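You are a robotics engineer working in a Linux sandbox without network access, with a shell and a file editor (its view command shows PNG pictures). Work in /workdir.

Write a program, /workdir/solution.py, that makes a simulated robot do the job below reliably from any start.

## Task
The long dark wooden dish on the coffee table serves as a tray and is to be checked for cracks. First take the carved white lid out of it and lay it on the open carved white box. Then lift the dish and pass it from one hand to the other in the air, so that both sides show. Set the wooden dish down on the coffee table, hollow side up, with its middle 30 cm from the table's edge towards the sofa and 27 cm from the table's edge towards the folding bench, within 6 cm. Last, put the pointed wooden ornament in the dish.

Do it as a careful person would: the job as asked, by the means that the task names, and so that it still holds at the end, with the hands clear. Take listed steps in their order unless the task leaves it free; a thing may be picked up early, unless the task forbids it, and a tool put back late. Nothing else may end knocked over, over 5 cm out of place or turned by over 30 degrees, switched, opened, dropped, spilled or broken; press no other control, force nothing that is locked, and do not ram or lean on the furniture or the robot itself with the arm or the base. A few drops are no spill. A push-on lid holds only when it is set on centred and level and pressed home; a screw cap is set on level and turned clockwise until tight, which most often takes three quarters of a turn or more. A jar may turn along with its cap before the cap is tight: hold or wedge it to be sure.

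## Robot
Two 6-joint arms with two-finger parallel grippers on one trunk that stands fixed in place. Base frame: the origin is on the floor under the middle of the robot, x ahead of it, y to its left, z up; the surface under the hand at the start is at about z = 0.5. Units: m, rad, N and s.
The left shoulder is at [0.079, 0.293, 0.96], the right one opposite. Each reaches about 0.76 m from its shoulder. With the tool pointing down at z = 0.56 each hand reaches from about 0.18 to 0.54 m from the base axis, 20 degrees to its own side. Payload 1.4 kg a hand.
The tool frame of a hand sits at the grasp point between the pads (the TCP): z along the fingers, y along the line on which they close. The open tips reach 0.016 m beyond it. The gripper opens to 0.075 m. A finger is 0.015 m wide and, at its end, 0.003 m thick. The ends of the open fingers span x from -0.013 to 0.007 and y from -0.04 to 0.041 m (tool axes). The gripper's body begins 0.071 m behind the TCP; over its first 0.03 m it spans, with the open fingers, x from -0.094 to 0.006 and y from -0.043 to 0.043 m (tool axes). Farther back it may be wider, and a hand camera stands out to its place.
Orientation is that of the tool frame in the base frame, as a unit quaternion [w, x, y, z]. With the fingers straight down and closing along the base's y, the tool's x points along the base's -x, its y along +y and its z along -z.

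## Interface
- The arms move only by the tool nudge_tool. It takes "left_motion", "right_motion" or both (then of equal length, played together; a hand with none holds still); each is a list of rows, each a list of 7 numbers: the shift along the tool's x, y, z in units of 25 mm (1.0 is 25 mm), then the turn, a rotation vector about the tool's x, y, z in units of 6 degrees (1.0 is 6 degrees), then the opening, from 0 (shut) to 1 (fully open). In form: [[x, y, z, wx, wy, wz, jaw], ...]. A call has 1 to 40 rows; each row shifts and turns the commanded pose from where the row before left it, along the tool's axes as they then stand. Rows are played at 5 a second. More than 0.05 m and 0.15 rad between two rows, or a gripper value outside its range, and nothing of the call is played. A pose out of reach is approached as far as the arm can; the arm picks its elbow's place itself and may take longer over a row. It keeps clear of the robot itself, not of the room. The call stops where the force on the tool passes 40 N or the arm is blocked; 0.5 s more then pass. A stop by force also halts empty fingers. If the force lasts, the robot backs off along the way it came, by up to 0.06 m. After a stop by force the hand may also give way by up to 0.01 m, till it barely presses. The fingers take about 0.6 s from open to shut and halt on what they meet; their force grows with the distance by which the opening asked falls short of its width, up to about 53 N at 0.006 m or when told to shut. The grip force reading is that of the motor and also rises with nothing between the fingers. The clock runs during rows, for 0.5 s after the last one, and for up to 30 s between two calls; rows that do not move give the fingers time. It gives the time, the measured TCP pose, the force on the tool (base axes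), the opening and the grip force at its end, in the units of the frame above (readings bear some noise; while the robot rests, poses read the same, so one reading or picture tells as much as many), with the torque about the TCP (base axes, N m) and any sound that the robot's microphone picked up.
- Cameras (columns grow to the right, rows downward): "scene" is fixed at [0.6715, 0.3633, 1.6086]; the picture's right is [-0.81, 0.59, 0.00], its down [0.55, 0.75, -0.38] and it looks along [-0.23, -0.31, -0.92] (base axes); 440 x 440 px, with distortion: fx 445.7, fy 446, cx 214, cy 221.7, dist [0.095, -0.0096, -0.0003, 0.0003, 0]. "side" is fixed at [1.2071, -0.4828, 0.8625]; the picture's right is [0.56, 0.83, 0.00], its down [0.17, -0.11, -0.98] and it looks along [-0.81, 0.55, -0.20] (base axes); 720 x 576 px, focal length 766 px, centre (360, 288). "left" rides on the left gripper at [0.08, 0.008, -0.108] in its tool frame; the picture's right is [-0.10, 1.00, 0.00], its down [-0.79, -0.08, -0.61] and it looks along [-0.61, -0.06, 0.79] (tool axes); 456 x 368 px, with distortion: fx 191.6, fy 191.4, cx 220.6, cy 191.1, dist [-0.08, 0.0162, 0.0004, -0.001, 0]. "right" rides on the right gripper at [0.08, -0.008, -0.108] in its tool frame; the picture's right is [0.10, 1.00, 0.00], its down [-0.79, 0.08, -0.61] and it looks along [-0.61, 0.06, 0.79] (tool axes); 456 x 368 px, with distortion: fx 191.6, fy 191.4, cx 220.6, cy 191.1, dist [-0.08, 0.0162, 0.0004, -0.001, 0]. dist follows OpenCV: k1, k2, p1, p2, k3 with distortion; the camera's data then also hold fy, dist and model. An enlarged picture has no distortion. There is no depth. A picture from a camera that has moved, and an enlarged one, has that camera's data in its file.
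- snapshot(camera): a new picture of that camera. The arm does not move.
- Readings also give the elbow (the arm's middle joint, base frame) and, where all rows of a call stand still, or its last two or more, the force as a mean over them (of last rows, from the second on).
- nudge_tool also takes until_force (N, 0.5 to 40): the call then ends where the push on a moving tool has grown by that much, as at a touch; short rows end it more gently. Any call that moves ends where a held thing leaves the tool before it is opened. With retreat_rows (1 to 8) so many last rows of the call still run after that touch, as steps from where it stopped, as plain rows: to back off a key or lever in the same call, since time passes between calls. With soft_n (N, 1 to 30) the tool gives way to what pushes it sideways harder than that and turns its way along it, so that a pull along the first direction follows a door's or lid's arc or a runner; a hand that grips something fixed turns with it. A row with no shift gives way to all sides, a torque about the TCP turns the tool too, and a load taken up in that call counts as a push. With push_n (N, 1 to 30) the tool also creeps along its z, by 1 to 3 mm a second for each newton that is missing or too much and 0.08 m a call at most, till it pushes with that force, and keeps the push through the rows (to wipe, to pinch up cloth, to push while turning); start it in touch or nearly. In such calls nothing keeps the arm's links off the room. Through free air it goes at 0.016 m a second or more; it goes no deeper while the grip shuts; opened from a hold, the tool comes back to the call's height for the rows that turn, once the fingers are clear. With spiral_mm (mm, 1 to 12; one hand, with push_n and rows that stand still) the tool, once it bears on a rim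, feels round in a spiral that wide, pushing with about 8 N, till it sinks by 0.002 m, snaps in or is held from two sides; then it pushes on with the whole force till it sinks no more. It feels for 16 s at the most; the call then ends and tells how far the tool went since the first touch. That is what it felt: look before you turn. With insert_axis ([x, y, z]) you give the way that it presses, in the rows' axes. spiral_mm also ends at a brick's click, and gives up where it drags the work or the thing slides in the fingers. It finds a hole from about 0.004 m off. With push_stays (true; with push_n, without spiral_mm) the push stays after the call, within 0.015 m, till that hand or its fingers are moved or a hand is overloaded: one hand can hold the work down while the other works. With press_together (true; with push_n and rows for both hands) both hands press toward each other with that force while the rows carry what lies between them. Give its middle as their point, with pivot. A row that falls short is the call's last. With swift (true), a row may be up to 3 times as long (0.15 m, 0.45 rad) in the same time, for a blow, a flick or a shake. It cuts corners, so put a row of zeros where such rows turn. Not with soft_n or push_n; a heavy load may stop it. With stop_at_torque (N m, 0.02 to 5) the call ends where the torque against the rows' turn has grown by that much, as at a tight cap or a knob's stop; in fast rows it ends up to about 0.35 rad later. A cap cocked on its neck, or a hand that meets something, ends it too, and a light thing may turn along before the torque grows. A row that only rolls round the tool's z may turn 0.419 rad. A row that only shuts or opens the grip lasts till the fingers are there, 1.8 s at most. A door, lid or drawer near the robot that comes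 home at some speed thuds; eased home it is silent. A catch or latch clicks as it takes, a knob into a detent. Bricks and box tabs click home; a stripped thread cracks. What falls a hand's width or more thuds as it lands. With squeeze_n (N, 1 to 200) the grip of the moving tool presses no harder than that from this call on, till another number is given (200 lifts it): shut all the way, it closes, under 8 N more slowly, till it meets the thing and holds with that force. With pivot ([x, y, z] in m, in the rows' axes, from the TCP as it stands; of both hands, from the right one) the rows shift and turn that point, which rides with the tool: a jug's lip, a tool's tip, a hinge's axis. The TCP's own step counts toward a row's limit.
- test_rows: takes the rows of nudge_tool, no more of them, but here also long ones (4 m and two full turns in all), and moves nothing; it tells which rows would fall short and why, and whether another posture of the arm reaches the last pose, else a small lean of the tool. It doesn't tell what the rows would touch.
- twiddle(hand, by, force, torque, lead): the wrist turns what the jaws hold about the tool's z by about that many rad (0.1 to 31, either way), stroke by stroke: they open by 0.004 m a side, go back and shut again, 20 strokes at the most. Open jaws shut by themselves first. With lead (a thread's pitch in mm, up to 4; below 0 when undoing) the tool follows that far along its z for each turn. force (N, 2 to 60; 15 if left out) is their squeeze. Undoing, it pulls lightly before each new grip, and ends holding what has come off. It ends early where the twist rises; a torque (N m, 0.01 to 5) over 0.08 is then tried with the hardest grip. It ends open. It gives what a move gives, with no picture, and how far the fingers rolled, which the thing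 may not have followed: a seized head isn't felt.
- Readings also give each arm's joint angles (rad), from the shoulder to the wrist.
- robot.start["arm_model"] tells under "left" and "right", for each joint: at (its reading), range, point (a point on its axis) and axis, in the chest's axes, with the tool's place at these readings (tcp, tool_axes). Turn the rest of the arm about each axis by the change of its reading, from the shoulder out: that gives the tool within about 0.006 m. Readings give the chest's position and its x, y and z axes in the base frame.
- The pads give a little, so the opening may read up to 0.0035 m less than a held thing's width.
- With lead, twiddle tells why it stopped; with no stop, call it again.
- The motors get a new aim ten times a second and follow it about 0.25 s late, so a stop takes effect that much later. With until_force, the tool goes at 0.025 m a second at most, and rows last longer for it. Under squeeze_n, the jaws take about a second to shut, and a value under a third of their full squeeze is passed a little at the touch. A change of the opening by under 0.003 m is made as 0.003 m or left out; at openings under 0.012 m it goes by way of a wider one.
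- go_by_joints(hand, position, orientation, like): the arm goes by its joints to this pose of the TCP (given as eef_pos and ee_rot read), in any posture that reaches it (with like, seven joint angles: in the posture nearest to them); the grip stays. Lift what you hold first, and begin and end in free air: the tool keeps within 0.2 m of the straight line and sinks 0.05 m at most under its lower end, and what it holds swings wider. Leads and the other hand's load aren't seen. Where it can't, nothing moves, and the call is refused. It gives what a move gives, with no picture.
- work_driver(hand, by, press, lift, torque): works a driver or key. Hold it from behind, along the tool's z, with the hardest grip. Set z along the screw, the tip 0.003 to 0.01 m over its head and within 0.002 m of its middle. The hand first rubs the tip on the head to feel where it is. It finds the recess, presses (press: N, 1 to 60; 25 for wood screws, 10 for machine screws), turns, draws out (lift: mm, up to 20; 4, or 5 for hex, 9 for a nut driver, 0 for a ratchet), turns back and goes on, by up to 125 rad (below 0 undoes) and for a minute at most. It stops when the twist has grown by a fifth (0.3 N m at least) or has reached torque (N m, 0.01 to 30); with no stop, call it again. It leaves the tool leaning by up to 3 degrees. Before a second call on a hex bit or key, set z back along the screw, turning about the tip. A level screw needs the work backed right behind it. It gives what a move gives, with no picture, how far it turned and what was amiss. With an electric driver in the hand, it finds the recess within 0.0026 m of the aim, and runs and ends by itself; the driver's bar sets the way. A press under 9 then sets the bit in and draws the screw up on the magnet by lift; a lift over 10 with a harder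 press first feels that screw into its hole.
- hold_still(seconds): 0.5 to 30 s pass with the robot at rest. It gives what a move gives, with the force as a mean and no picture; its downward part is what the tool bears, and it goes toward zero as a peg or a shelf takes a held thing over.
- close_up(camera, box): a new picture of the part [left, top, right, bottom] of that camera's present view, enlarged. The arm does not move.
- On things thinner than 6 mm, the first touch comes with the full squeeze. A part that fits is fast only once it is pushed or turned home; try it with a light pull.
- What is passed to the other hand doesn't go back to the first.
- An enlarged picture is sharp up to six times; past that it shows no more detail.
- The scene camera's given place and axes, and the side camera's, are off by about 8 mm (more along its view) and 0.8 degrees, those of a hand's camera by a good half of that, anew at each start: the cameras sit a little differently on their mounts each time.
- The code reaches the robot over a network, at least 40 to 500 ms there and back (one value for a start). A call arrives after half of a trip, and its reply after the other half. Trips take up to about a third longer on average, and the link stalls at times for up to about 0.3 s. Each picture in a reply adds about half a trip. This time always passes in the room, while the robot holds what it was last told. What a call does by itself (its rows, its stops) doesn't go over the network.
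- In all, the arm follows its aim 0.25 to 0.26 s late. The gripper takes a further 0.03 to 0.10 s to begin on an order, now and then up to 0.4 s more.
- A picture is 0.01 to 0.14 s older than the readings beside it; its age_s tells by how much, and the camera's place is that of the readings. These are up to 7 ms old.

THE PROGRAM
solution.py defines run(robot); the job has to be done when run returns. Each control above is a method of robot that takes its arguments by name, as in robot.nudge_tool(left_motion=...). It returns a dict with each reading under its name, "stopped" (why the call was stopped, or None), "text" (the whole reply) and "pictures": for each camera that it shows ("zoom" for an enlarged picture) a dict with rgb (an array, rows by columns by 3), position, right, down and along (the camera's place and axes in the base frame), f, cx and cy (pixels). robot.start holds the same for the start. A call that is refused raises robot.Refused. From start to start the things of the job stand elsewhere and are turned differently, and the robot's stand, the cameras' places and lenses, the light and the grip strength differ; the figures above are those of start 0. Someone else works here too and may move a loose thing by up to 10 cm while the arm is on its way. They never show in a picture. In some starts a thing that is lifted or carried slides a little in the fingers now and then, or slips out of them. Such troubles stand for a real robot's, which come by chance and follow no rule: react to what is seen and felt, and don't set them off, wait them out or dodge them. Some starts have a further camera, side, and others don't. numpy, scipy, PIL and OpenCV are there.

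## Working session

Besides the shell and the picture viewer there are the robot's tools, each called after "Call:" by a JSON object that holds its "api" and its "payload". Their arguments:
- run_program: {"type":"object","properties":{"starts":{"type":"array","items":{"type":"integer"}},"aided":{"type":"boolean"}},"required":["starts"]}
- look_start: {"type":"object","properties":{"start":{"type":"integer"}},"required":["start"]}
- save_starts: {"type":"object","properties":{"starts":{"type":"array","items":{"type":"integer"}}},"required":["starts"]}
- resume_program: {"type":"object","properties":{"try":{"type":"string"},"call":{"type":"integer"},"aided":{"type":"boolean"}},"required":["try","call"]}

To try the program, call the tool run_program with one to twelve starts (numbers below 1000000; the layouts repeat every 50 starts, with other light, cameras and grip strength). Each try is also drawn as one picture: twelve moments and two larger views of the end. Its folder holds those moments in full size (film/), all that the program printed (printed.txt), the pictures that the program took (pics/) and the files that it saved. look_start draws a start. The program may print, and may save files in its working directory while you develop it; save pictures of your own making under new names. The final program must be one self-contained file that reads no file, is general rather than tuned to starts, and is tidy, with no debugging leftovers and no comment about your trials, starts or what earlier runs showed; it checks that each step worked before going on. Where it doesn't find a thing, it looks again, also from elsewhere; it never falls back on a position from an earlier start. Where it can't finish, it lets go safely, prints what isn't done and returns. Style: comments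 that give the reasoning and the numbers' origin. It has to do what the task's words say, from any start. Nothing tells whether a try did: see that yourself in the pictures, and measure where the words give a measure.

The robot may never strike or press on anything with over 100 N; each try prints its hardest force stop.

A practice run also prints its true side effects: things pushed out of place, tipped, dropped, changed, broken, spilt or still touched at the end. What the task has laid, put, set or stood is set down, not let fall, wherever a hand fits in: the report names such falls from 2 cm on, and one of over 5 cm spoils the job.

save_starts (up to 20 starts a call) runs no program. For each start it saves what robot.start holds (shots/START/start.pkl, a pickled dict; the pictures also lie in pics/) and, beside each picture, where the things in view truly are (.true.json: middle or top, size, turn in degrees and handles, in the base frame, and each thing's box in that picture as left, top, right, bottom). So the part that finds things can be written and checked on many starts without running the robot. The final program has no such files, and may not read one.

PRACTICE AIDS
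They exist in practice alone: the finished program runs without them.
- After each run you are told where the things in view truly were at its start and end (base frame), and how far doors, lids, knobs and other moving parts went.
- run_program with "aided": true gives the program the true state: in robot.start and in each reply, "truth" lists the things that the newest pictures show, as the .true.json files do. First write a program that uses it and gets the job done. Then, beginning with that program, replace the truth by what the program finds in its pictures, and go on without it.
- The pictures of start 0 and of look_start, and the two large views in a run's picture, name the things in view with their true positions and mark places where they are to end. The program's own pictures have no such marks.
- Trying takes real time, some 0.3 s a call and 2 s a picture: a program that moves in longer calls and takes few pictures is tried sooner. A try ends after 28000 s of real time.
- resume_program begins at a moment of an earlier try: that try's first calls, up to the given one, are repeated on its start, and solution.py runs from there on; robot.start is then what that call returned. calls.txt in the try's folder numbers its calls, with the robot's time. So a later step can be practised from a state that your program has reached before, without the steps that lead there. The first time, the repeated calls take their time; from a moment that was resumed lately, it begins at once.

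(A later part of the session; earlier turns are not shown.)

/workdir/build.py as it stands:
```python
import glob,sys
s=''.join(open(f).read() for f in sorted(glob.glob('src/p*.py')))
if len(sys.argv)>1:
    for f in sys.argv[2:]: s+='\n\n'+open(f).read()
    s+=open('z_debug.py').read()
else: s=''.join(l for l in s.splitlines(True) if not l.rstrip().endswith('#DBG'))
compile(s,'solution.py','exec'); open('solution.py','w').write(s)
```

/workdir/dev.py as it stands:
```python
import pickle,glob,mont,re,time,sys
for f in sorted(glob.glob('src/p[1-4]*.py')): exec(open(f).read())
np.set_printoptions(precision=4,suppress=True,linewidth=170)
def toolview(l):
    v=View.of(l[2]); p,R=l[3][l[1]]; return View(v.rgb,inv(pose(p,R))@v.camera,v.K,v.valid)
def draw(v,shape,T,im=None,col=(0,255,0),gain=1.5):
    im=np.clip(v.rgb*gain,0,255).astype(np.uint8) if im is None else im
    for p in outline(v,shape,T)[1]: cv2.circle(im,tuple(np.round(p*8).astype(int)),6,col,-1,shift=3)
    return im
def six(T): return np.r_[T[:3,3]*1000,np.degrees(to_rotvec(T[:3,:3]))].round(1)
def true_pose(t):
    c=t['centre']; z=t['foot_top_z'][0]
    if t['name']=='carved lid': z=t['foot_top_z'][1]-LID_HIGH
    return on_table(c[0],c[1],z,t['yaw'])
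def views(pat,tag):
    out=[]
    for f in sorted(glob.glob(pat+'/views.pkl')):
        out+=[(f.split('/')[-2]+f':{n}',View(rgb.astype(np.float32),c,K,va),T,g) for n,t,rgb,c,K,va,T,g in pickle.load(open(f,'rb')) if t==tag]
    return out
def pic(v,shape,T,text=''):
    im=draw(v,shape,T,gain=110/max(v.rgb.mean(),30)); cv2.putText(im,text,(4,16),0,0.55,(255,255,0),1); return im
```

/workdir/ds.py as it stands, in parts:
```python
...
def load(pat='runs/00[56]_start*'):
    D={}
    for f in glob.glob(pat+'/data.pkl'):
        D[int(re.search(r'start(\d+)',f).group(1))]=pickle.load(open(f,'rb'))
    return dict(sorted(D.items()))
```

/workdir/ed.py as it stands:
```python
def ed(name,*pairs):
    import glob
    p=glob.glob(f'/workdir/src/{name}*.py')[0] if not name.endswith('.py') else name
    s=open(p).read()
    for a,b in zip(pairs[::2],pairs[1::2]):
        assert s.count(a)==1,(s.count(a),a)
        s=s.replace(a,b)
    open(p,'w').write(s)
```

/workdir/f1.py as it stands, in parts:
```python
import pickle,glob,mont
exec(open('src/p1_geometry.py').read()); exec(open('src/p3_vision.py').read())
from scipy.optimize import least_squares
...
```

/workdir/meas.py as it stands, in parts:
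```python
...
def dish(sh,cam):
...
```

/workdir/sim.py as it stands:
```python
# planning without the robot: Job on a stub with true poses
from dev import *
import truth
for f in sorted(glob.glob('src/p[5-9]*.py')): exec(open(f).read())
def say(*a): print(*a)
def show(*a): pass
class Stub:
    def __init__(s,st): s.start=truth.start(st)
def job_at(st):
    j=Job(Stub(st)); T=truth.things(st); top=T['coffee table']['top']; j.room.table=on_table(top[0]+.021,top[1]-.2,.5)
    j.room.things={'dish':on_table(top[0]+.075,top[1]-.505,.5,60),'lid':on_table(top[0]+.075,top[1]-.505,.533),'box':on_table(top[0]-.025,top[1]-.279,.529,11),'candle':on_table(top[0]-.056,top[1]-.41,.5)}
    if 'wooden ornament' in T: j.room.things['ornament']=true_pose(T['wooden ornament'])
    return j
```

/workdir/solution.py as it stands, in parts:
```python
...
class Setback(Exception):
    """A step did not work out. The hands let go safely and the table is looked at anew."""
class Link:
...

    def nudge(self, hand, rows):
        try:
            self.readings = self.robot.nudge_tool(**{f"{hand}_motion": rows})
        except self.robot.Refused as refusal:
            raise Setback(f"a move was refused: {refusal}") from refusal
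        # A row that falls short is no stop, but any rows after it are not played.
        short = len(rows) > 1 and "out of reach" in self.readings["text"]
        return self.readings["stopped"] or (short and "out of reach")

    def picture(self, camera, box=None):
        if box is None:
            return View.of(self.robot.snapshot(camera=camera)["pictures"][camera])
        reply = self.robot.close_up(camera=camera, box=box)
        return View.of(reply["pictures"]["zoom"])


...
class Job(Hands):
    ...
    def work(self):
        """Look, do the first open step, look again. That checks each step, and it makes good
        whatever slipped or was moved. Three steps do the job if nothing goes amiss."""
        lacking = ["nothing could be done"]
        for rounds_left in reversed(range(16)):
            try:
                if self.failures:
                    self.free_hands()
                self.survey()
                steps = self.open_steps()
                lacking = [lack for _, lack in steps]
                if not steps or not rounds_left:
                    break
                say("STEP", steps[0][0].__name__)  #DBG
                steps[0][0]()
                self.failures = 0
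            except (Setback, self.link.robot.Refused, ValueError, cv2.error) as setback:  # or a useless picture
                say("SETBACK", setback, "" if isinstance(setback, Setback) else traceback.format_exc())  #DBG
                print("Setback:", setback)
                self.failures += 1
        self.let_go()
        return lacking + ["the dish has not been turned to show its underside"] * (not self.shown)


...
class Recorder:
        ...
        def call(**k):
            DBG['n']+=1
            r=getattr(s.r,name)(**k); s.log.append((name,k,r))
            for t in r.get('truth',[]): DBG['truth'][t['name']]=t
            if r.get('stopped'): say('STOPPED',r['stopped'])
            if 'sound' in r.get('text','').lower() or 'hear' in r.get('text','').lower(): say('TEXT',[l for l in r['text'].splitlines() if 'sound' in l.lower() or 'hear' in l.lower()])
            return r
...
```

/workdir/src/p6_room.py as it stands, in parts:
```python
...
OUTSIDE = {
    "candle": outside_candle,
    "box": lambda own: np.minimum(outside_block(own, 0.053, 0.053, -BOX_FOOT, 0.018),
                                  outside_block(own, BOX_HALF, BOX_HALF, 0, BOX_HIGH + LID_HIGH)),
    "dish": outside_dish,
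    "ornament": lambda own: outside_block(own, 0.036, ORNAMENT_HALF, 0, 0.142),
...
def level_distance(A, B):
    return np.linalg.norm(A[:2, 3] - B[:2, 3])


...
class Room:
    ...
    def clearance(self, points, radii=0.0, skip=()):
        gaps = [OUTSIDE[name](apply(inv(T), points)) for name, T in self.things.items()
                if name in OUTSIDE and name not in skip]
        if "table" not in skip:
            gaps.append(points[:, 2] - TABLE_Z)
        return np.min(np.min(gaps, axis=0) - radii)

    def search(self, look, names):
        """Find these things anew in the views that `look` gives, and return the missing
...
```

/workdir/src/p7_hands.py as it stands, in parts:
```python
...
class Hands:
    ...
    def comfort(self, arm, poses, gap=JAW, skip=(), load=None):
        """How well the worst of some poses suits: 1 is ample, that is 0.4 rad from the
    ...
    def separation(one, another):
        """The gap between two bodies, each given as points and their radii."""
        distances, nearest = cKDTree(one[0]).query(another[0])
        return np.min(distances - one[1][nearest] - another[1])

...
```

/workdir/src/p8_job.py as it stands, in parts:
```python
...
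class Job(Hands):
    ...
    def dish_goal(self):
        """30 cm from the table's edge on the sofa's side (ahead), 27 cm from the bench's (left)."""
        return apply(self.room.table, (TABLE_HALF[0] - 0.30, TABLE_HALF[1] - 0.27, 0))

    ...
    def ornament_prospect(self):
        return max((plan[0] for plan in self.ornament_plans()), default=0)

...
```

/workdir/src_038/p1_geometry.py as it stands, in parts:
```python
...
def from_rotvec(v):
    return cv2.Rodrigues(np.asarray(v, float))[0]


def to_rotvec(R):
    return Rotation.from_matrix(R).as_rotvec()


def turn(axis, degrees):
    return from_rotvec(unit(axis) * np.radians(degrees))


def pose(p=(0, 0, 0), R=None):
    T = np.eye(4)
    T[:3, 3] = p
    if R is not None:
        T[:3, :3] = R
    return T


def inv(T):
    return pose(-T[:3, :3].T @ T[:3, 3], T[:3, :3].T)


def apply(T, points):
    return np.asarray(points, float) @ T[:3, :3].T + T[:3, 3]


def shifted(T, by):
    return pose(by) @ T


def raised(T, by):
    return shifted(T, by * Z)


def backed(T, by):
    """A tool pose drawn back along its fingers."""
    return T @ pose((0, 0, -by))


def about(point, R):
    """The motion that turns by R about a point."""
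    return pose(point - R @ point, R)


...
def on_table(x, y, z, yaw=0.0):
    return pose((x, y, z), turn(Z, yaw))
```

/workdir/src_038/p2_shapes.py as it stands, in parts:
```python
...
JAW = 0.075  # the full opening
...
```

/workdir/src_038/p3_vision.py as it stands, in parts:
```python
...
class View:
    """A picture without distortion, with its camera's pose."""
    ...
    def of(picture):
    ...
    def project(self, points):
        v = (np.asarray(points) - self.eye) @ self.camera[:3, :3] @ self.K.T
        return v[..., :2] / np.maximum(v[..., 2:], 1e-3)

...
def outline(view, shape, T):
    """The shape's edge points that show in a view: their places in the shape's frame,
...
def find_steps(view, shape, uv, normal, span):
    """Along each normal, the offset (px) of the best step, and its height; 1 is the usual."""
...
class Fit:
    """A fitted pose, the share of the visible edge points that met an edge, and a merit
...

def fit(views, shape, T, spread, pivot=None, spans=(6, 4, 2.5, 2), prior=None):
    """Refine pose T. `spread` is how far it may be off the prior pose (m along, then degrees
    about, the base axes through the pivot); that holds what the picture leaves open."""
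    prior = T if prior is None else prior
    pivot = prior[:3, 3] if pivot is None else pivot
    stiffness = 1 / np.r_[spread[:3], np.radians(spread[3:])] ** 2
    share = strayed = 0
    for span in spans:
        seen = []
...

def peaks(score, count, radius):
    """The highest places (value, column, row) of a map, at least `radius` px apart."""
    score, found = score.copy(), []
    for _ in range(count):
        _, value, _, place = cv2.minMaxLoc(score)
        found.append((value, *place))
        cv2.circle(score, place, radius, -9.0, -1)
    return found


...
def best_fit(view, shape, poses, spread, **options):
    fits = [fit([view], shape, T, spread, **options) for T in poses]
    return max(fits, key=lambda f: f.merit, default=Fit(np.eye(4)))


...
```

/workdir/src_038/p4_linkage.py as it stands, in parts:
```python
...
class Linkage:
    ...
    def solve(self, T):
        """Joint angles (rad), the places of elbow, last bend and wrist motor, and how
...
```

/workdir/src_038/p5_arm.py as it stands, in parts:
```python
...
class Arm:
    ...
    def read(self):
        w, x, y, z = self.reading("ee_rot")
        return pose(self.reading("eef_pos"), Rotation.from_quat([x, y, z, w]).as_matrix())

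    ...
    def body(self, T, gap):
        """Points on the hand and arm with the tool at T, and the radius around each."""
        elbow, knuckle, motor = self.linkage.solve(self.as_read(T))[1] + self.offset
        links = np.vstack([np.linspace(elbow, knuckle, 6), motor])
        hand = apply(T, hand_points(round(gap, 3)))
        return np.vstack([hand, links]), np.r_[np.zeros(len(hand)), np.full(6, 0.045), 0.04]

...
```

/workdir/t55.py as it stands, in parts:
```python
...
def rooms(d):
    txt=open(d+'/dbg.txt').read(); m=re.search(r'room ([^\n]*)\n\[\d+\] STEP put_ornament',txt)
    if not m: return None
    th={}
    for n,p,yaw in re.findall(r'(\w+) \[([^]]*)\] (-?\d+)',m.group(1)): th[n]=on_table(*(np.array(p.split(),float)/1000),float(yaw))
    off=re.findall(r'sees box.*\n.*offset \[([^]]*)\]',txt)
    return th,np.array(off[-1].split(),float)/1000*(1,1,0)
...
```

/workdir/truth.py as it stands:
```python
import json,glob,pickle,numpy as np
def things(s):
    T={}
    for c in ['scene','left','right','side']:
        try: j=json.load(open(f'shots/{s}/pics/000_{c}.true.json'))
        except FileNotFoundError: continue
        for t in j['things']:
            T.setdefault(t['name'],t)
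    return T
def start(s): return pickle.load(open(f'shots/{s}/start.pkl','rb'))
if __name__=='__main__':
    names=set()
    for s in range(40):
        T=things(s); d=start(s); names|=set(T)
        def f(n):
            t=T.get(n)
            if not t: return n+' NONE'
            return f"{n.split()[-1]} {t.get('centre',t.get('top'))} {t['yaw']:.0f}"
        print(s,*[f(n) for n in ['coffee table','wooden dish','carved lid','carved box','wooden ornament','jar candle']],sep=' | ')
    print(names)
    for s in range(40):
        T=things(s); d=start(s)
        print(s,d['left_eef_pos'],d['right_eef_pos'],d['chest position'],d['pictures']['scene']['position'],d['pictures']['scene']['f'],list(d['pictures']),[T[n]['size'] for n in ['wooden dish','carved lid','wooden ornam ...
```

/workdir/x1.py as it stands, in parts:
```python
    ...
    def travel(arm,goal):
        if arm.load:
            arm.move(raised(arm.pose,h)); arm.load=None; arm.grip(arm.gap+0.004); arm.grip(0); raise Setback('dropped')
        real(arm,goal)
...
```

```bash
cd /workdir && cp -r src src_049 && ls shots | tr '\n' ' ' && python t10.py 25 33 0 3 20 29 2>&1 | cut -c1-220 && python - <<'E'
from ed import ed
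ed('p7','''        other, routes = self.right if arm is self.left else self.left, []
        beside = other.body(other.pose, other.gap)
        heights = sorted(product((0, 0.04, 0.08, 0.13, 0.19, 0.26), repeat=2), key=sum)
        # Under a load the joints' aims run 0.1 rad ahead of them, and so meet the limits sooner.
        ample = min(0.22, arm.ease(arm.pose), arm.ease(goal)) - 0.02 if arm.load else -1
        for straight, (up, down) in product((True, False) if arm.load else (False,), heights):
            a, b = raised(arm.pose, up), raised(goal, down)
            way = arm.way(a, b, np.linspace(0, 1, 17), straight)
            ease = min(arm.ease(T) for T in way[0 if up else 1:])
            if ease > min(0.05, arm.ease(arm.pose)):
                room = min(self.clearance(arm, T, arm.gap, load=arm.load) for T in way)
                room = min(room, *(self.separation(beside, arm.body(T, arm.gap)) for T in way[::2]))
                room = room if ease > ample else min(room, 0.01 + ease / 10)
                routes.append((room - 0.01, straight, up, down, a, b))
                if room > 0.04:
                    break
''','''        def clearance(poses):
            return min(self.clearance(arm, T, arm.gap, load=arm.load) for T in poses)

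        other, routes = self.right if arm is self.left else self.left, []
        beside = other.body(other.pose, other.gap)
        heights = sorted(product((0, 0.04, 0.08, 0.13, 0.19, 0.26), repeat=2), key=sum)
        # A way cannot be asked to be better than its ends. Under a load the joints' aims run
        # 0.1 rad ahead of them, and so meet the limits sooner.
        least = np.clip(clearance([arm.pose, goal]) - 0.002, 0, 0.01)
        ample = min(0.22 if arm.load else 0.07, arm.ease(arm.pose), arm.ease(goal)) - 0.02
        for straight, (up, down) in product((True, False) if arm.load else (False,), heights):
            a, b = raised(arm.pose, up), raised(goal, down)
            way = arm.way(a, b, np.linspace(0, 1, 17), straight)
            upright = [raised(T, h) for T, top in ((arm.pose, up), (goal, down)) for h in np.arange(0, top, 0.03)]
            ease = min(arm.ease(T) for T in way + upright)
            if ease > min(0.025, arm.ease(arm.pose) - 0.005):
                room = min(clearance(way), *(self.separation(beside, arm.body(T, arm.gap)) for T in way[::2]))
                room = room if ease > ample else min(room, 0.01 + abs(ease) / 10)
                routes.append((room - least, straight, up, down, a, b))
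                if room > 0.04:
                    break
''')
ed('p8','''            pick = self.comfort(arm, [tool, backed(tool, 0.07), raised(tool, 0.08)], skip=("ornament",))
''','''            way = [tool, backed(tool, 0.03), backed(tool, 0.06), look_out(tool), raised(tool, 0.08)]
            pick = self.comfort(arm, way, skip=("ornament",))
''','''        self.travel(arm, backed(grasp, 0.11))
''','''        self.travel(arm, look_out(grasp))
''','''class Job(Hands):
''','''def look_out(grasp):
    """Where the hand first looks at the ornament. Till then its height is known only to
    15 mm, and the camera of a tilted hand hangs low over the dish."""
    return raised(backed(grasp, 0.11), 0.025)


class Job(Hands):
''','''            if ways:  # the ornament must still be within reach afterwards
                things["dish"] = goal
                later = self.ornament_prospect()
                del things["dish"]
''','''            if ways:  # the ornament must still be within reach, even if the dish lands 4 degrees off
                later = 1.0
                for off in (-4, 4):
                    things["dish"] = goal @ pose(R=turn(Z, off))
                    later = min(later, self.ornament_prospect())
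                del things["dish"]
''','''        """Of the 6 cm allowed, 1.5 cm are kept for the error of measuring."""
        return level_distance(self.room.things["dish"], pose(self.dish_goal())) < 0.045
''','''        """Of the 6 cm allowed, 1 cm is kept for the error of measuring."""
        return level_distance(self.room.things["dish"], pose(self.dish_goal())) < 0.05
''')
E
python t10.py 25 33 0 3 20 29 2>&1 | cut -c1-220
```

```text
0 1 10 11 12 13 14 15 16 17 18 19 2 20 21 22 23 24 25 26 27 28 29 3 30 31 32 33 34 35 36 37 38 39 4 5 6 7 8 9 25 [0.49 0.28] [ 0.19 -0.21]  0.8|lid 21| 0.66| 0.13|meet [ 580 -120 730] 60 x -4 yaw 30 roll 8| 0.56|110| 0.14|l 0.069 t65 16s
33 [0.49 0.33] [ 0.18 -0.21]  0.73|lid 24| 0.91| 0.43|meet [ 580 -120 730] 40 x -5 yaw 50 roll 8| 0.53|110| 0.42|l 0.069 t62 14s
0 [0.49 0.38] [ 0.19 -0.22]  0.45|lid 36| 0.91| 0.59|meet [ 580 -120 730] 40 x -5 yaw 50 roll 8| 0.5|110| 0.9|l 0.035 t63 17s
3 [0.44 0.28] [ 0.14 -0.11]  0.9|lid 15| 0.67| 0.6|meet [ 580 -120 730] 70 x -5 yaw 40 roll 8| 0.5|110| 0.59|l 0.069 t56 12s
20 [0.44 0.38] [ 0.01 -0.11]  0.68|lid 27| 0.93| 0.37|meet [ 580 -120 730] 50 x -3 yaw 20 roll 3| 0.53|110| 1.0|l 0.035 t0 6s
29 [0.44 0.38] [ 0.19 -0.18]  0.68|lid 27| 0.93| 0.68|meet [ 580 -120 730] 40 x -5 yaw 50 roll 8| 0.52|110| 0.68|l 0.035 t70 10s
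25 [0.49 0.28] [ 0.19 -0.21]  0.8|lid 21| 0.66| 0.13|meet [ 580 -120 730] 70 x -5 yaw 40 roll 8| 0.5|110| 0.14|l 0.069 t65 25s
33 [0.49 0.33] [ 0.18 -0.21]  0.73|lid 24| 0.91| 0.43|meet [ 580 -120 730] 40 x -5 yaw 50 roll 8| 0.53|110| 0.42|l 0.069 t62 24s
0 [0.49 0.38] [ 0.19 -0.22]  0.45|lid 36| 0.91| 0.59|meet [ 580 -120 730] 40 x -5 yaw 50 roll 8| 0.5|110| 0.9|l 0.035 t63 29s
3 [0.44 0.28] [ 0.14 -0.11]  0.9|lid 15| 0.67| 0.57|meet [ 580 -120 730] 70 x -5 yaw 40 roll 8| 0.5|110| 0.59|l 0.069 t56 23s
20 [0.44 0.38] [ 0.01 -0.11]  0.68|lid 27| 0.93| 0.37|meet [ 580 -120 730] 50 x -3 yaw 20 roll 3| 0.53|110| 1.0|l 0.035 t0 8s
29 [0.44 0.38] [ 0.19 -0.18]  0.68|lid 27| 0.93| 0.68|meet [ 580 -120 730] 40 x -5 yaw 50 roll 8| 0.52|110| 0.68|l 0.035 t70 17s
```

```bash
cd /workdir && python - <<'E'
import pickle,numpy as np
from sim import *
L=pickle.load(open('runs/049_start275/rec.pkl','rb'))
j=Job(Stub(0)); a=j.left
for i in (142,143,144,145):
    n,k,r=L[i]; j.link.readings=r
    print(i,np.sum(k['left_motion'],axis=0)[:6]*[25,25,25,6,6,6],len(k['left_motion']),r['left_eef_pos'],r['left_joint angles'],round(a.linkage.solve(a.read)[2],4))
print(np.array(L[145][1]['left_motion'])[:,:6]*[25,25,25,6,6,6]); print(L[145][2]['text'][:400]); print(a.read[:3,:3].round(2))
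E
```

```text
142 [-0.2002  3.4189  1.6916 -0.6962 -0.0025  0.4723] 2 [0.63, 0.0825, 0.6091] [0.403, 1.559, 0.0, 1.312, -0.897, 1.744, 0.124] 0.0724
143 [ 1.7104  1.7255 49.2698  0.6049  0.0892  0.0659] 11 [0.6689, 0.0761, 0.5804] [0.382, 1.778, 0.0, 0.855, -0.63, 1.717, 0.117] 0.0244
144 [0. 0. 0. 0. 0. 0.] 1 [0.6696, 0.077, 0.5804] [0.379, 1.78, 0.0, 0.853, -0.632, 1.712, 0.112] 0.0242
145 [-53.037   -6.6843 -16.4081  -0.1561  -1.6712  -0.6945] 6 [0.6907, 0.0722, 0.6583] [0.379, 1.58, 0.0, 1.051, -0.749, 1.735, 0.122] 0.0418
[[-12.3062  -1.1218  -1.476    0.0534  -0.4918  -0.0715]
 [ -8.32     0.7837  -2.9154  -0.4042  -0.2707  -0.0335]
 [-10.6895  -0.2616  -3.7681  -0.0776  -0.3031  -0.0449]
 [-10.7088  -0.7369  -3.7045  -0.0762  -0.3035  -0.6596]
 [ -7.7219  -5.1308  -3.4344   0.3379  -0.2125   0.1291]
 [ -3.2907  -0.2169  -1.1098   0.0107  -0.0895  -0.0142]]
time: 280.0
left_eef_pos: [0.6907, 0.0722, 0.6583]
left_ee_rot: [0.584, 0.056, 0.805, -0.082]
left_wrist_force: [0.0, -0.2, -1.6]
left_wrist_torque: [0.0, -0.12, 0.01]
left_finger_gap: 0.0
left_grip_force: 35.3
left_joint angles: [0.379, 1.58, 0.0, 1.051, -0.749, 1.735, 0.122]
left_elbow: [0.3239, 0.1952, 0.9579]
right_eef_pos: [0.1992, -0.5512, 0.8866]
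right_ee_rot: [-0.147, 0.491, 0.854, 0.087]

[[-0.31  0.19  0.93]
 [-0.01  0.98 -0.2 ]
 [-0.95 -0.07 -0.3 ]]
```

```bash
cd /workdir && cat > t56.py <<'E'
import re,glob,sys,numpy as np
R=[]
for f in sorted(sum((glob.glob(a+'/dbg.txt') for a in sys.argv[1:]),[])):
    s=open(f).read(); m=re.search(r'room ([^\n]*)\n\[\d+\] STEP put_ornament',s)
    if not m: continue
    P=lambda l:{n:np.array([*map(float,p.split()[:2]),float(y)]) for n,p,y in re.findall(r'(\w+) \[([^]]*)\] (-?\d+)',l)}
    a,b=P(m.group(1)),P(re.findall(r'room ([^\n]*)',s)[-1]); d=b['dish']-a['dish']; d[2]=(d[2]+90)%180-90
    R.append((np.abs(d).max(),f[5:-8],d,(b['lid']-a['lid'])[:2]))
R.sort(key=lambda r:-r[0]); print(len(R))
for r in R[:8]: print(*r[1:])
E
python t56.py 'runs/028_*' 'runs/03[2478]_*' 'runs/04[89]_*'; cat > t57.py <<'E'
exec(open('t55.py').read().split('def one')[0])
import pickle
d='runs/049_start275'; th,off=rooms(d); j=Job(Stub(0)); j.room.things=th; a=j.left
L=pickle.load(open(d+'/rec.pkl','rb'))
for i in (136,137,139,141,143):
    j.link.readings=L[i][2]; a.offset=np.array([1.5,4.8,-4.6])/1000; a.skew=from_rotvec(np.radians([-3.5,1.8,2.4]))
    P,r=a.body(a.pose,JAW)
    for n in ('dish','box'):
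        g=OUTSIDE[n](apply(inv(th[n]),P))-r; k=g.argmin(); print(i,n,round(g[k]*1000),'tool pt',(apply(inv(a.pose),P[k])*1000).round(),'own',(apply(inv(th[n]),P[k])*1000).round(),r[k])
E
python t57.py
```

```text
68
049_start275 [-33.  -8.  30.] [ -1. -12.]
034_start100 [ 4.  0. -1.] [0. 0.]
049_start283 [3. 0. 1.] [0. 0.]
034_start133 [ 1. -2. -2.] [0. 0.]
037_start153 [2. 0. 0.] [0. 0.]
037_start183 [2. 0. 0.] [0. 0.]
028_start19 [ 0.  1. -1.] [0. 0.]
028_start3 [1. 0. 0.] [0. 0.]
136 dish 62 tool pt [  96.  -21. -105.] own [-173.  -27.  130.] 0.0
136 box 97 tool pt [  96.  -21. -105.] own [ -3. 105. 101.] 0.0
137 dish 10 tool pt [  96.  -21. -105.] own [-176.  -29.   80.] 0.0
137 box 58 tool pt [  96.  -21. -105.] own [ -2. 101.  51.] 0.0
139 dish 11 tool pt [  96.   21. -128.] own [-135.  -53.   72.] 0.0
139 box 25 tool pt [  96.  -21. -105.] own [47. 73. 33.] 0.0
141 dish 14 tool pt [  96.   21. -128.] own [-132.  -59.   72.] 0.0
141 box 24 tool pt [  96.  -21. -105.] own [54. 72. 32.] 0.0
143 dish 42 tool pt [  96.   21. -128.] own [-117.  -99.   47.] 0.0
143 box 25 tool pt [  96.  -21. -128.] own [75. 66. 17.] 0.0
```

```bash
cd /workdir && python - <<'E'
from ed import ed
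ed('p8','''        things, landings = self.room.things, []
        dish = things.pop("dish")
''','''        @lru_cache(maxsize=None)
        def prospect(yaw, shift):
            things["dish"] = on_table(*(self.dish_goal() + shift * Y), yaw)
            best = self.ornament_prospect()
            del things["dish"]
            return best

        things, landings = self.room.things, []
        dish = things.pop("dish")
''','''            if ways:  # the ornament must still be within reach, even if the dish lands 4 degrees off
                later = 1.0
                for off in (-4, 4):
                    things["dish"] = goal @ pose(R=turn(Z, off))
                    later = min(later, self.ornament_prospect())
                del things["dish"]
''','''            if ways:  # the ornament must still be within reach, even if the dish lands 5 degrees off
                later = min(prospect((yaw + off) % 180, shift) for off in (-5, 5))
''')
E
python t10.py 25 33 0 3 20 29 2>&1 | cut -c1-220; python build.py dev
```

```text
25 [0.49 0.28] [ 0.19 -0.21]  0.8|lid 21| 0.66| 0.13|meet [ 580 -120 730] 70 x -5 yaw 40 roll 8| 0.5|110| 0.14|l 0.069 t65 16s
33 [0.49 0.33] [ 0.18 -0.21]  0.73|lid 24| 0.91| 0.43|meet [ 580 -120 730] 40 x -5 yaw 50 roll 8| 0.53|110| 0.42|l 0.069 t62 15s
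0 [0.49 0.38] [ 0.19 -0.22]  0.45|lid 36| 0.91| 0.59|meet [ 580 -120 730] 40 x -5 yaw 50 roll 8| 0.5|110| 0.9|l 0.035 t63 18s
3 [0.44 0.28] [ 0.14 -0.11]  0.9|lid 15| 0.67| 0.54|meet [ 580 -120 730] 70 x -5 yaw 40 roll 8| 0.5|110| 0.59|l 0.069 t56 14s
20 [0.44 0.38] [ 0.01 -0.11]  0.68|lid 27| 0.93| 0.37|meet [ 580 -120 730] 50 x -3 yaw 20 roll 3| 0.53|110| 1.0|l 0.035 t0 5s
29 [0.44 0.38] [ 0.19 -0.18]  0.68|lid 27| 0.93| 0.68|meet [ 580 -120 730] 40 x -5 yaw 50 roll 8| 0.52|110| 0.68|l 0.035 t70 10s
```

Call:
{"api": "run_program", "payload": {"starts": [325,320,333,301,310,303,317,319,322,324,328,331]}}

```text
start 325: the program ran to its end; ended at 244 s after 126 calls; force stops 0; side effects: none; picture: runs/050_start325/film.png
truly, at the start (base frame, m): carved lid middle [0.545, -0.225, 0.535], turned -90.0 degrees; carved box middle [0.445, 0.001, 0.541], turned -79.0 degrees; wooden dish middle [0.545, -0.225, 0.546], turned -120.0 degrees; coffee table top [0.47, 0.28, 0.5], turned -90.0 degrees; wooden ornament middle [0.678, 0.071, 0.571], turned 82.0 degrees; glass lid middle [0.414, -0.13, 0.628], turned -90.0 degrees; jar candle middle [0.414, -0.13, 0.562], turned 148.0 degrees; glass coaster middle [0.447, 0.001, 0.526], turned -80.0 degrees; glass coaster middle [0.447, 0.002, 0.521], turned -81.0 degrees; glass coaster middle [0.447, 0.001, 0.516], turned -80.0 degrees; glass coaster middle [0.447, 0.002, 0.511], turned -82.0 degrees; coaster stand middle [0.447, 0.002, 0.523], turned -81.0 degrees
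truly, at the end (base frame, m): carved lid middle [0.443, 0.0, 0.557], turned -79.0 degrees; carved box middle [0.445, 0.001, 0.541], turned -79.0 degrees; wooden dish middle [0.495, 0.274, 0.546], turned -135.0 degrees; coffee table top [0.47, 0.28, 0.5], turned -90.0 degrees; wooden ornament middle [0.498, 0.28, 0.6], turned 131.0 degrees
Done.

start 320: the program ran to its end; ended at 291 s after 140 calls; force stops 0; side effects: none; picture: runs/050_start320/film.png
truly, at the start (base frame, m): carved lid middle [0.495, -0.125, 0.535], turned -90.0 degrees; carved box middle [0.395, 0.101, 0.541], turned -79.0 degrees; wooden dish middle [0.495, -0.125, 0.546], turned -120.0 degrees; coffee table top [0.42, 0.38, 0.5], turned -90.0 degrees; wooden ornament middle [0.449, 0.271, 0.571], turned 101.0 degrees; glass lid middle [0.364, -0.03, 0.628], turned -90.0 degrees; jar candle middle [0.364, -0.03, 0.562], turned 148.0 degrees; glass coaster middle [0.397, 0.101, 0.526], turned -80.0 degrees; glass coaster middle [0.397, 0.102, 0.521], turned -81.0 degrees; glass coaster middle [0.397, 0.101, 0.516], turned -80.0 degrees; glass coaster middle [0.397, 0.102, 0.511], turned -82.0 degrees; coaster stand middle [0.397, 0.102, 0.523], turned -81.0 degrees
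truly, at the end (base frame, m): carved lid middle [0.392, 0.1, 0.558], turned -79.0 degrees; carved box middle [0.395, 0.101, 0.541], turned -79.0 degrees; wooden dish middle [0.432, 0.386, 0.546], turned -160.0 degrees; coffee table top [0.42, 0.38, 0.5], turned -90.0 degrees; wooden ornament middle [0.433, 0.384, 0.6], turned -71.0 degrees
Done.

start 333: the program ran to its end; ended at 225 s after 136 calls; force stops 0; side effects: none; picture: runs/050_start333/film.png
truly, at the start (base frame, m): carved lid middle [0.545, -0.175, 0.535], turned -90.0 degrees; carved box middle [0.445, 0.051, 0.541], turned -79.0 degrees; wooden dish middle [0.545, -0.175, 0.546], turned -120.0 degrees; coffee table top [0.47, 0.33, 0.5], turned -90.0 degrees; wooden ornament middle [0.673, 0.119, 0.571], turned 71.0 degrees; glass lid middle [0.414, -0.08, 0.628], turned -90.0 degrees; glass coaster middle [0.447, 0.051, 0.526], turned -80.0 degrees; glass coaster middle [0.447, 0.052, 0.521], turned -81.0 degrees; glass coaster middle [0.447, 0.051, 0.516], turned -80.0 degrees; glass coaster middle [0.447, 0.052, 0.511], turned -82.0 degrees; coaster stand middle [0.447, 0.052, 0.523], turned -81.0 degrees; jar candle middle [0.414, -0.08, 0.562], turned 148.0 degrees
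truly, at the end (base frame, m): carved lid middle [0.445, 0.05, 0.556], turned -79.0 degrees; carved box middle [0.445, 0.051, 0.541], turned -79.0 degrees; wooden dish middle [0.488, 0.329, 0.546], turned -125.0 degrees; coffee table top [0.47, 0.33, 0.5], turned -90.0 degrees; wooden ornament middle [0.488, 0.332, 0.6], turned 143.0 degrees
Done.

start 301: the program ran to its end; ended at 245 s after 128 calls; force stops 0; side effects: none; picture: runs/050_start301/film.png
truly, at the start (base frame, m): carved lid middle [0.495, -0.175, 0.535], turned -90.0 degrees; carved box middle [0.395, 0.051, 0.541], turned -79.0 degrees; wooden dish middle [0.495, -0.175, 0.546], turned -120.0 degrees; coffee table top [0.42, 0.33, 0.5], turned -90.0 degrees; wooden ornament middle [0.637, 0.141, 0.571], turned -11.0 degrees; glass lid middle [0.364, -0.08, 0.628], turned -90.0 degrees; jar candle middle [0.364, -0.08, 0.562], turned 148.0 degrees; glass coaster middle [0.397, 0.051, 0.526], turned -80.0 degrees; glass coaster middle [0.397, 0.052, 0.521], turned -81.0 degrees; glass coaster middle [0.397, 0.051, 0.516], turned -80.0 degrees; glass coaster middle [0.397, 0.052, 0.511], turned -82.0 degrees; coaster stand middle [0.397, 0.052, 0.523], turned -81.0 degrees
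truly, at the end (base frame, m): carved lid middle [0.395, 0.05, 0.558], turned -79.0 degrees; carved box middle [0.395, 0.052, 0.541], turned -79.0 degrees; wooden dish middle [0.434, 0.315, 0.546], turned -139.0 degrees; coffee table top [0.42, 0.33, 0.5], turned -90.0 degrees; wooden ornament middle [0.438, 0.315, 0.6], turned -49.0 degrees
Done.

start 310: the program ran to its end; ended at 241 s after 128 calls; force stops 0; side effects: none; picture: runs/050_start310/film.png
truly, at the start (base frame, m): carved lid middle [0.495, -0.225, 0.535], turned -90.0 degrees; carved box middle [0.395, 0.001, 0.541], turned -79.0 degrees; wooden dish middle [0.495, -0.225, 0.546], turned -120.0 degrees; coffee table top [0.42, 0.28, 0.5], turned -90.0 degrees; wooden ornament middle [0.544, 0.147, 0.571], turned -179.0 degrees; glass lid middle [0.364, -0.13, 0.628], turned -90.0 degrees; jar candle middle [0.364, -0.13, 0.562], turned 148.0 degrees; glass coaster middle [0.397, 0.001, 0.526], turned -80.0 degrees; glass coaster middle [0.397, 0.002, 0.521], turned -81.0 degrees; glass coaster middle [0.397, 0.001, 0.516], turned -80.0 degrees; glass coaster middle [0.397, 0.002, 0.511], turned -82.0 degrees; coaster stand middle [0.397, 0.002, 0.523], turned -81.0 degrees
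truly, at the end (base frame, m): carved lid middle [0.395, 0.001, 0.556], turned -79.0 degrees; carved box middle [0.395, 0.001, 0.541], turned -79.0 degrees; wooden dish middle [0.424, 0.263, 0.546], turned -159.0 degrees; coffee table top [0.42, 0.28, 0.5], turned -90.0 degrees; wooden ornament middle [0.427, 0.265, 0.6], turned 111.0 degrees
Done.

start 303: the program ran to its end; ended at 255 s after 137 calls; force stops 0; side effects: none; picture: runs/050_start303/film.png
truly, at the start (base frame, m): carved lid middle [0.495, -0.225, 0.535], turned -90.0 degrees; carved box middle [0.395, 0.001, 0.541], turned -79.0 degrees; wooden dish middle [0.495, -0.225, 0.546], turned -120.0 degrees; coffee table top [0.42, 0.28, 0.5], turned -90.0 degrees; wooden ornament middle [0.577, 0.166, 0.571], turned -93.0 degrees; glass lid middle [0.364, -0.13, 0.628], turned -90.0 degrees; glass coaster middle [0.397, 0.001, 0.526], turned -80.0 degrees; glass coaster middle [0.397, 0.002, 0.521], turned -81.0 degrees; glass coaster middle [0.397, 0.001, 0.516], turned -80.0 degrees; glass coaster middle [0.397, 0.002, 0.511], turned -82.0 degrees; jar candle middle [0.364, -0.13, 0.562], turned 148.0 degrees; coaster stand middle [0.397, 0.002, 0.523], turned -81.0 degrees
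truly, at the end (base frame, m): carved lid middle [0.395, 0.001, 0.556], turned -79.0 degrees; carved box middle [0.395, 0.001, 0.541], turned -79.0 degrees; wooden dish middle [0.461, 0.269, 0.546], turned -143.0 degrees; coffee table top [0.42, 0.28, 0.5], turned -90.0 degrees; wooden ornament middle [0.464, 0.268, 0.6], turned -53.0 degrees
Done.

start 317: the program ran to its end; ended at 259 s after 129 calls; force stops 0; side effects: none; picture: runs/050_start317/film.png
truly, at the start (base frame, m): carved lid middle [0.495, -0.175, 0.535], turned -90.0 degrees; carved box middle [0.395, 0.051, 0.541], turned -79.0 degrees; wooden dish middle [0.495, -0.175, 0.546], turned -120.0 degrees; coffee table top [0.42, 0.33, 0.5], turned -90.0 degrees; wooden ornament middle [0.523, 0.183, 0.571], turned -55.0 degrees; glass lid middle [0.364, -0.08, 0.628], turned -90.0 degrees; glass coaster middle [0.397, 0.051, 0.526], turned -80.0 degrees; glass coaster middle [0.397, 0.052, 0.521], turned -81.0 degrees; glass coaster middle [0.397, 0.051, 0.516], turned -80.0 degrees; glass coaster middle [0.397, 0.052, 0.511], turned -82.0 degrees; coaster stand middle [0.397, 0.052, 0.523], turned -81.0 degrees; jar candle middle [0.364, -0.08, 0.562], turned 148.0 degrees
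truly, at the end (base frame, m): carved lid middle [0.395, 0.048, 0.557], turned -79.0 degrees; carved box middle [0.395, 0.05, 0.541], turned -79.0 degrees; wooden dish middle [0.442, 0.32, 0.546], turned -122.0 degrees; coffee table top [0.42, 0.33, 0.5], turned -90.0 degrees; wooden ornament middle [0.445, 0.32, 0.6], turned -32.0 degrees
Done.

start 319: the program ran to its end; ended at 228 s after 134 calls; force stops 0; side effects: none; picture: runs/050_start319/film.png
truly, at the start (base frame, m): carved lid middle [0.495, -0.175, 0.535], turned -90.0 degrees; carved box middle [0.395, 0.051, 0.541], turned -79.0 degrees; wooden dish middle [0.495, -0.175, 0.546], turned -120.0 degrees; coffee table top [0.42, 0.33, 0.5], turned -90.0 degrees; wooden ornament middle [0.385, 0.165, 0.571], turned 47.0 degrees; glass lid middle [0.364, -0.08, 0.628], turned -90.0 degrees; glass coaster middle [0.397, 0.051, 0.526], turned -80.0 degrees; glass coaster middle [0.397, 0.052, 0.521], turned -81.0 degrees; glass coaster middle [0.397, 0.051, 0.516], turned -80.0 degrees; glass coaster middle [0.397, 0.052, 0.511], turned -82.0 degrees; coaster stand middle [0.397, 0.052, 0.523], turned -81.0 degrees; jar candle middle [0.364, -0.08, 0.562], turned 148.0 degrees
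truly, at the end (base frame, m): carved lid middle [0.394, 0.051, 0.558], turned -79.0 degrees; carved box middle [0.395, 0.049, 0.541], turned -79.0 degrees; wooden dish middle [0.442, 0.314, 0.546], turned -167.0 degrees; coffee table top [0.42, 0.33, 0.5], turned -90.0 degrees; wooden ornament middle [0.443, 0.316, 0.6], turned 103.0 degrees
Done.

start 322: the program ran to its end; ended at 233 s after 124 calls; force stops 0; side effects: none; picture: runs/050_start322/film.png
truly, at the start (base frame, m): carved lid middle [0.495, -0.175, 0.535], turned -90.0 degrees; carved box middle [0.395, 0.051, 0.541], turned -79.0 degrees; wooden dish middle [0.495, -0.175, 0.546], turned -120.0 degrees; coffee table top [0.42, 0.33, 0.5], turned -90.0 degrees; wooden ornament middle [0.604, 0.137, 0.571], turned 52.0 degrees; glass lid middle [0.364, -0.08, 0.628], turned -90.0 degrees; jar candle middle [0.364, -0.08, 0.562], turned 148.0 degrees; glass coaster middle [0.397, 0.051, 0.526], turned -80.0 degrees; glass coaster middle [0.397, 0.052, 0.521], turned -81.0 degrees; glass coaster middle [0.397, 0.051, 0.516], turned -80.0 degrees; glass coaster middle [0.397, 0.052, 0.511], turned -82.0 degrees; coaster stand middle [0.397, 0.052, 0.523], turned -81.0 degrees
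truly, at the end (base frame, m): carved lid middle [0.394, 0.05, 0.556], turned -79.0 degrees; carved box middle [0.395, 0.051, 0.541], turned -79.0 degrees; wooden dish middle [0.447, 0.332, 0.546], turned -133.0 degrees; coffee table top [0.42, 0.33, 0.5], turned -90.0 degrees; wooden ornament middle [0.447, 0.333, 0.6], turned 138.0 degrees
Done.

start 324: the program ran to its end; ended at 219 s after 133 calls; force stops 0; side effects: none; picture: runs/050_start324/film.png
truly, at the start (base frame, m): carved lid middle [0.495, -0.175, 0.535], turned -90.0 degrees; carved box middle [0.395, 0.051, 0.541], turned -79.0 degrees; wooden dish middle [0.495, -0.175, 0.546], turned -120.0 degrees; coffee table top [0.42, 0.33, 0.5], turned -90.0 degrees; wooden ornament middle [0.381, 0.152, 0.571], turned 14.0 degrees; glass lid middle [0.364, -0.08, 0.628], turned -90.0 degrees; jar candle middle [0.364, -0.08, 0.562], turned 148.0 degrees; glass coaster middle [0.397, 0.051, 0.526], turned -80.0 degrees; glass coaster middle [0.397, 0.052, 0.521], turned -81.0 degrees; glass coaster middle [0.397, 0.051, 0.516], turned -80.0 degrees; glass coaster middle [0.397, 0.052, 0.511], turned -82.0 degrees; coaster stand middle [0.397, 0.052, 0.523], turned -81.0 degrees
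truly, at the end (base frame, m): carved lid middle [0.394, 0.051, 0.556], turned -79.0 degrees; carved box middle [0.395, 0.051, 0.541], turned -79.0 degrees; wooden dish middle [0.45, 0.326, 0.546], turned -143.0 degrees; coffee table top [0.42, 0.33, 0.5], turned -90.0 degrees; wooden ornament middle [0.451, 0.325, 0.6], turned -53.0 degrees
Done.

start 328: the program ran to its end; ended at 244 s after 131 calls; force stops 0; side effects: none; picture: runs/050_start328/film.png
truly, at the start (base frame, m): carved lid middle [0.545, -0.175, 0.535], turned -90.0 degrees; carved box middle [0.445, 0.051, 0.541], turned -79.0 degrees; wooden dish middle [0.545, -0.175, 0.546], turned -120.0 degrees; coffee table top [0.47, 0.33, 0.5], turned -90.0 degrees; wooden ornament middle [0.536, 0.196, 0.571], turned 45.0 degrees; glass lid middle [0.414, -0.08, 0.628], turned -90.0 degrees; glass coaster middle [0.447, 0.051, 0.526], turned -80.0 degrees; glass coaster middle [0.447, 0.052, 0.521], turned -81.0 degrees; glass coaster middle [0.447, 0.051, 0.516], turned -80.0 degrees; glass coaster middle [0.447, 0.052, 0.511], turned -82.0 degrees; coaster stand middle [0.447, 0.052, 0.523], turned -81.0 degrees; jar candle middle [0.414, -0.08, 0.562], turned 148.0 degrees
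truly, at the end (base frame, m): carved lid middle [0.442, 0.05, 0.558], turned -79.0 degrees; carved box middle [0.445, 0.05, 0.541], turned -79.0 degrees; wooden dish middle [0.487, 0.328, 0.546], turned -133.0 degrees; coffee table top [0.47, 0.33, 0.5], turned -90.0 degrees; wooden ornament middle [0.49, 0.327, 0.6], turned -43.0 degrees
Done.

start 331: the program ran to its end; ended at 252 s after 132 calls; force stops 0; side effects: none; picture: runs/050_start331/film.png
truly, at the start (base frame, m): carved lid middle [0.495, -0.225, 0.535], turned -90.0 degrees; carved box middle [0.395, 0.001, 0.541], turned -79.0 degrees; wooden dish middle [0.495, -0.225, 0.546], turned -120.0 degrees; coffee table top [0.42, 0.28, 0.5], turned -90.0 degrees; wooden ornament middle [0.502, 0.149, 0.571], turned 108.0 degrees; glass lid middle [0.364, -0.13, 0.628], turned -90.0 degrees; jar candle middle [0.364, -0.13, 0.562], turned 148.0 degrees; glass coaster middle [0.397, 0.001, 0.526], turned -80.0 degrees; glass coaster middle [0.397, 0.002, 0.521], turned -81.0 degrees; glass coaster middle [0.397, 0.001, 0.516], turned -80.0 degrees; glass coaster middle [0.397, 0.002, 0.511], turned -82.0 degrees; coaster stand middle [0.397, 0.002, 0.523], turned -81.0 degrees
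truly, at the end (base frame, m): carved lid middle [0.395, 0.0, 0.558], turned -79.0 degrees; carved box middle [0.395, 0.003, 0.541], turned -79.0 degrees; wooden dish middle [0.433, 0.267, 0.546], turned -139.0 degrees; coffee table top [0.42, 0.28, 0.5], turned -90.0 degrees; wooden ornament middle [0.435, 0.269, 0.6], turned 131.0 degrees
Done.
```

```bash
cd /workdir; cp -r src src_050; grep -h "\] show" runs/050_*/dbg.txt runs/03[478]_*/dbg.txt | awk '{print $NF}' | sort | uniq -c; python - <<'E'
from ed import ed
s=open('src/p1_geometry.py').read()
open('src/p1_geometry.py','w').write('''"""Lay the lid on the box, pass the dish from hand to hand, set it down, put the ornament in it.

The program works in rounds. With both arms parked, the fixed camera finds all things, and the
first step that this look shows to be open is done. So the next look checks each step, and
whatever has slipped or been moved is taken up again from where it now lies.

Things are found by fitting their known outlines to the edges in a picture. The fixed camera
places them only to 25 mm and the motors tell the hands' attitude only to 6 degrees, while the
open fingers have 3.5 mm to spare beside the lid. So before each grasp and each setting down, a
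picture from the hand tells where the hand truly is.
"""

'''+s)
s=open('src/p3_vision.py').read()
a=s.index('def fit(views'); b=s.index('def peaks(')
s=s[:a]+'''def fit(view, shape, T, spread, pivot=None, spans=(6, 4, 2.5, 2), prior=None):
    """Refine pose T, seeking edges within ever fewer px. `spread` is how far it may be off the
    prior pose (m along, then degrees about, the base axes through the pivot); that holds what
    the picture leaves open."""
    prior = T if prior is None else prior
    pivot = prior[:3, 3] if pivot is None else pivot
    stiffness = 1 / np.r_[spread[:3], np.radians(spread[3:])] ** 2
    share = strayed = 0
    for span in spans:
        points, uv, normal = outline(view, shape, T)
        if len(points) < 8:
            return Fit(T)
        offset, height = find_steps(view, shape, uv, normal, span)
        target, clearness = uv + offset[:, None] * normal, np.clip(height - 0.3, 0, 1)
        for _ in range(4):
            world = apply(T, points)
            uv = view.project(world)
            moves = [X, Y, Z] + [np.cross(axis, world - pivot) for axis in (X, Y, Z)]
            J = np.column_stack([np.sum((view.project(world + 1e-5 * move) - uv) * normal, axis=1) / 1e-5
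                                 for move in moves])
            error = np.sum((target - uv) * normal, axis=1)
            share = np.mean(clearness * np.exp(-0.5 * (error / 1.3) ** 2))
            # Neighbouring points err alike, so all of them count as 60 readings of 1 px at most.
            weight = clearness / (1 + (error / (0.35 * span)) ** 2) * min(1, 60 / len(points))
            motion = T @ inv(prior)
            strayed = np.r_[apply(motion, pivot) - pivot, to_rotvec(motion[:3, :3])]
            step = np.linalg.solve(J.T @ (J * weight[:, None]) + np.diag(stiffness),
                                   J.T @ (error * weight) - stiffness * strayed)
            T = shifted(about(pivot, from_rotvec(step[3:])) @ T, step[:3])
    return Fit(T, share, stiffness @ strayed ** 2)


'''+s[b:]
s=s.replace('fit([view], shape, T, spread','fit(view, shape, T, spread')
open('src/p3_vision.py','w').write(s)
ed('p5','''    def nudge(self, hand, rows):
        try:
            self.readings = self.robot.nudge_tool(**{f"{hand}_motion": rows})
        except self.robot.Refused as refusal:
            raise Setback(f"a move was refused: {refusal}") from refusal
''','''    def call(self, control, **arguments):
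        try:
            return getattr(self.robot, control)(**arguments)
        except self.robot.Refused as refusal:
            raise Setback(f"{control} was refused: {refusal}") from refusal

    def nudge(self, hand, rows):
        """Play rows; returns why they were cut short, if they were."""
        self.readings = self.call("nudge_tool", **{f"{hand}_motion": rows})
''','''            return View.of(self.robot.snapshot(camera=camera)["pictures"][camera])
        reply = self.robot.close_up(camera=camera, box=box)
        return View.of(reply["pictures"]["zoom"])
''','''            return View.of(self.call("snapshot", camera=camera)["pictures"][camera])
        return View.of(self.call("close_up", camera=camera, box=box)["pictures"]["zoom"])
''')
ed('p8','''            except (Setback, self.link.robot.Refused, ValueError, cv2.error) as setback:  # or a useless picture
''','''            except (Setback, ValueError, cv2.error) as setback:  # the latter: a fit that ran wild
''')
E
python build.py; python -m pyflakes solution.py 2>&1 | head; awk 'length>110 {print FILENAME": "FNR": "length": "$0}' solution.py; wc -l solution.py
```

```text
     38 110
      1 75
      9 95
python3.13: No module named pyflakes
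solution.py: 703: 111:         return min(*(angles - self.limits[:, 0]), *(self.limits[:, 1] - angles), 10 * min(spare - 0.012, room))
solution.py: 1029: 113:                 poses = [T @ pose(R=tilt @ turn(Z, angle)) for tilt in tilts(20) for angle in range(-40, 50, 10)]
solution.py: 1175: 114:             upright = [raised(T, h) for T, top in ((arm.pose, up), (goal, down)) for h in np.arange(0, top, 0.03)]
solution.py: 1385: 111:         yield 1 - 4 * abs(x) - abs(oblique) / 300, dish_grip(x, dish_half_width(x) - 0.014, oblique - 90, flip)
solution.py: 1402: 111:             yield 0.2 if askew else 1.0, pose((0.007, 0, high) - R @ PAD, R), (0.025, 0.06 if askew else 0.035)
solution.py: 1537: 112:                 score = self.comfort(arm, [tool, backed(tool, 0.05), raised(tool, 0.1)], DISH_LOOSE, ("table",))
solution.py: 1559: 114:         first, = self.choose(self.dish_picks(giver, end_grips(), DISH_OPEN), "no end of the dish is within reach")
solution.py: 1565: 115:             score = self.comfort(giver, [tool, backed(tool, 0.07)], DISH_OPEN, ("dish",), Load("dish", inv(first)))
solution.py: 1577: 111:                     plans.append((merit * min(score, gap / 0.05, 1), meeting, flipped @ grip, place @ flipped))
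solution.py: 1675: 113:                 place = self.room.things["dish"] @ on_table(0, 0, dish_surface(0.015, 0.035), yaw + askew) @ rest
solution.py: 1677: 121:                 put = self.comfort(arm, [tool, backed(tool, 0.07), backed(raised(tool, 0.03), 0.08)], skip=("ornament",))
solution.py: 1709: 124:         for (merit, spot, way), arm, tilt, roll in product(self.ornament_drags(), self.arms, (0, 20, 40, 55), (0, -90, 90)):
1792 solution.py
```

```bash
cd /workdir && grep -B1 "\] show" runs/050_*/dbg.txt runs/03[478]_*/dbg.txt | grep -v '^--' | paste - - | sed -E 's/ +/ /g; s#runs/[^:]*dbg.txt:##; s#/dbg.txt-##' | grep -v " 110$" | cut -c1-140;  for d in $(grep -l -E "\] show.* (95|75)$" runs/050_*/dbg.txt runs/03[478]_*/dbg.txt); do grep "dish plan" $d | sed -E 's/ +/ /g' | cut -d']' -f3- ; done
```

```text
[66] show [406.3 284.9 705.1 -0. -0. 40. ] 95
[67] show [443.6 321.6 705.1 -0. 0. 70. ] 95
[69] show [464.6 278.9 705.1 0. -0. 60. ] 75
[69] show [448.6 337.5 705.1 -0. 0. 70. ] 95
[66] show [463.2 310.1 705.1 0. 0. 60. ] 95
[83] show [404.6 171.1 705.1 0. 0. 40. ] 95
[69] show [455.4 318.9 705.1 -0. -0. 70. ] 95
[64] show [398.2 165.4 705.1 0. -0. 40. ] 95
[67] show [427.1 257. 705.1 -0. 0. 60. ] 95
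[121] show [420.3 311.6 705.1 0. 0. 70. ] 95
 meet [ 580. -120. 730. 50.] second [-5.3 47.3] place [456.3 334.9] 60 8
 meet [ 580. -120. 730. 50.] second [-5.3 47.3] place [493.6 271.6] 50 8
 meet [580. 0. 730. 50.] second [-5.3 47.3] place [514.6 328.9] 60 8
 meet [ 580. -120. 730. 50.] second [-5.3 47.3] place [498.6 387.5] 70 8
 meet [580. 60. 730. 50.] second [-5.3 47.3] place [513.2 360.1] 60 8
 meet [ 580. -120. 730. 50.] second [-5.3 47.3] place [454.6 221.1] 40 8
 meet [ 580. -120. 730. 50.] second [-5.3 47.3] place [505.4 268.9] 50 8
 meet [ 580. -120. 730. 50.] second [-5.3 47.3] place [448.2 215.4] 40 8
 meet [ 580. -120. 730. 50.] second [-5.3 47.3] place [477.1 307. ] 60 8
 meet [580. 0. 730. 50.] second [-5.3 47.3] place [470.3 261.6] 50 8
```

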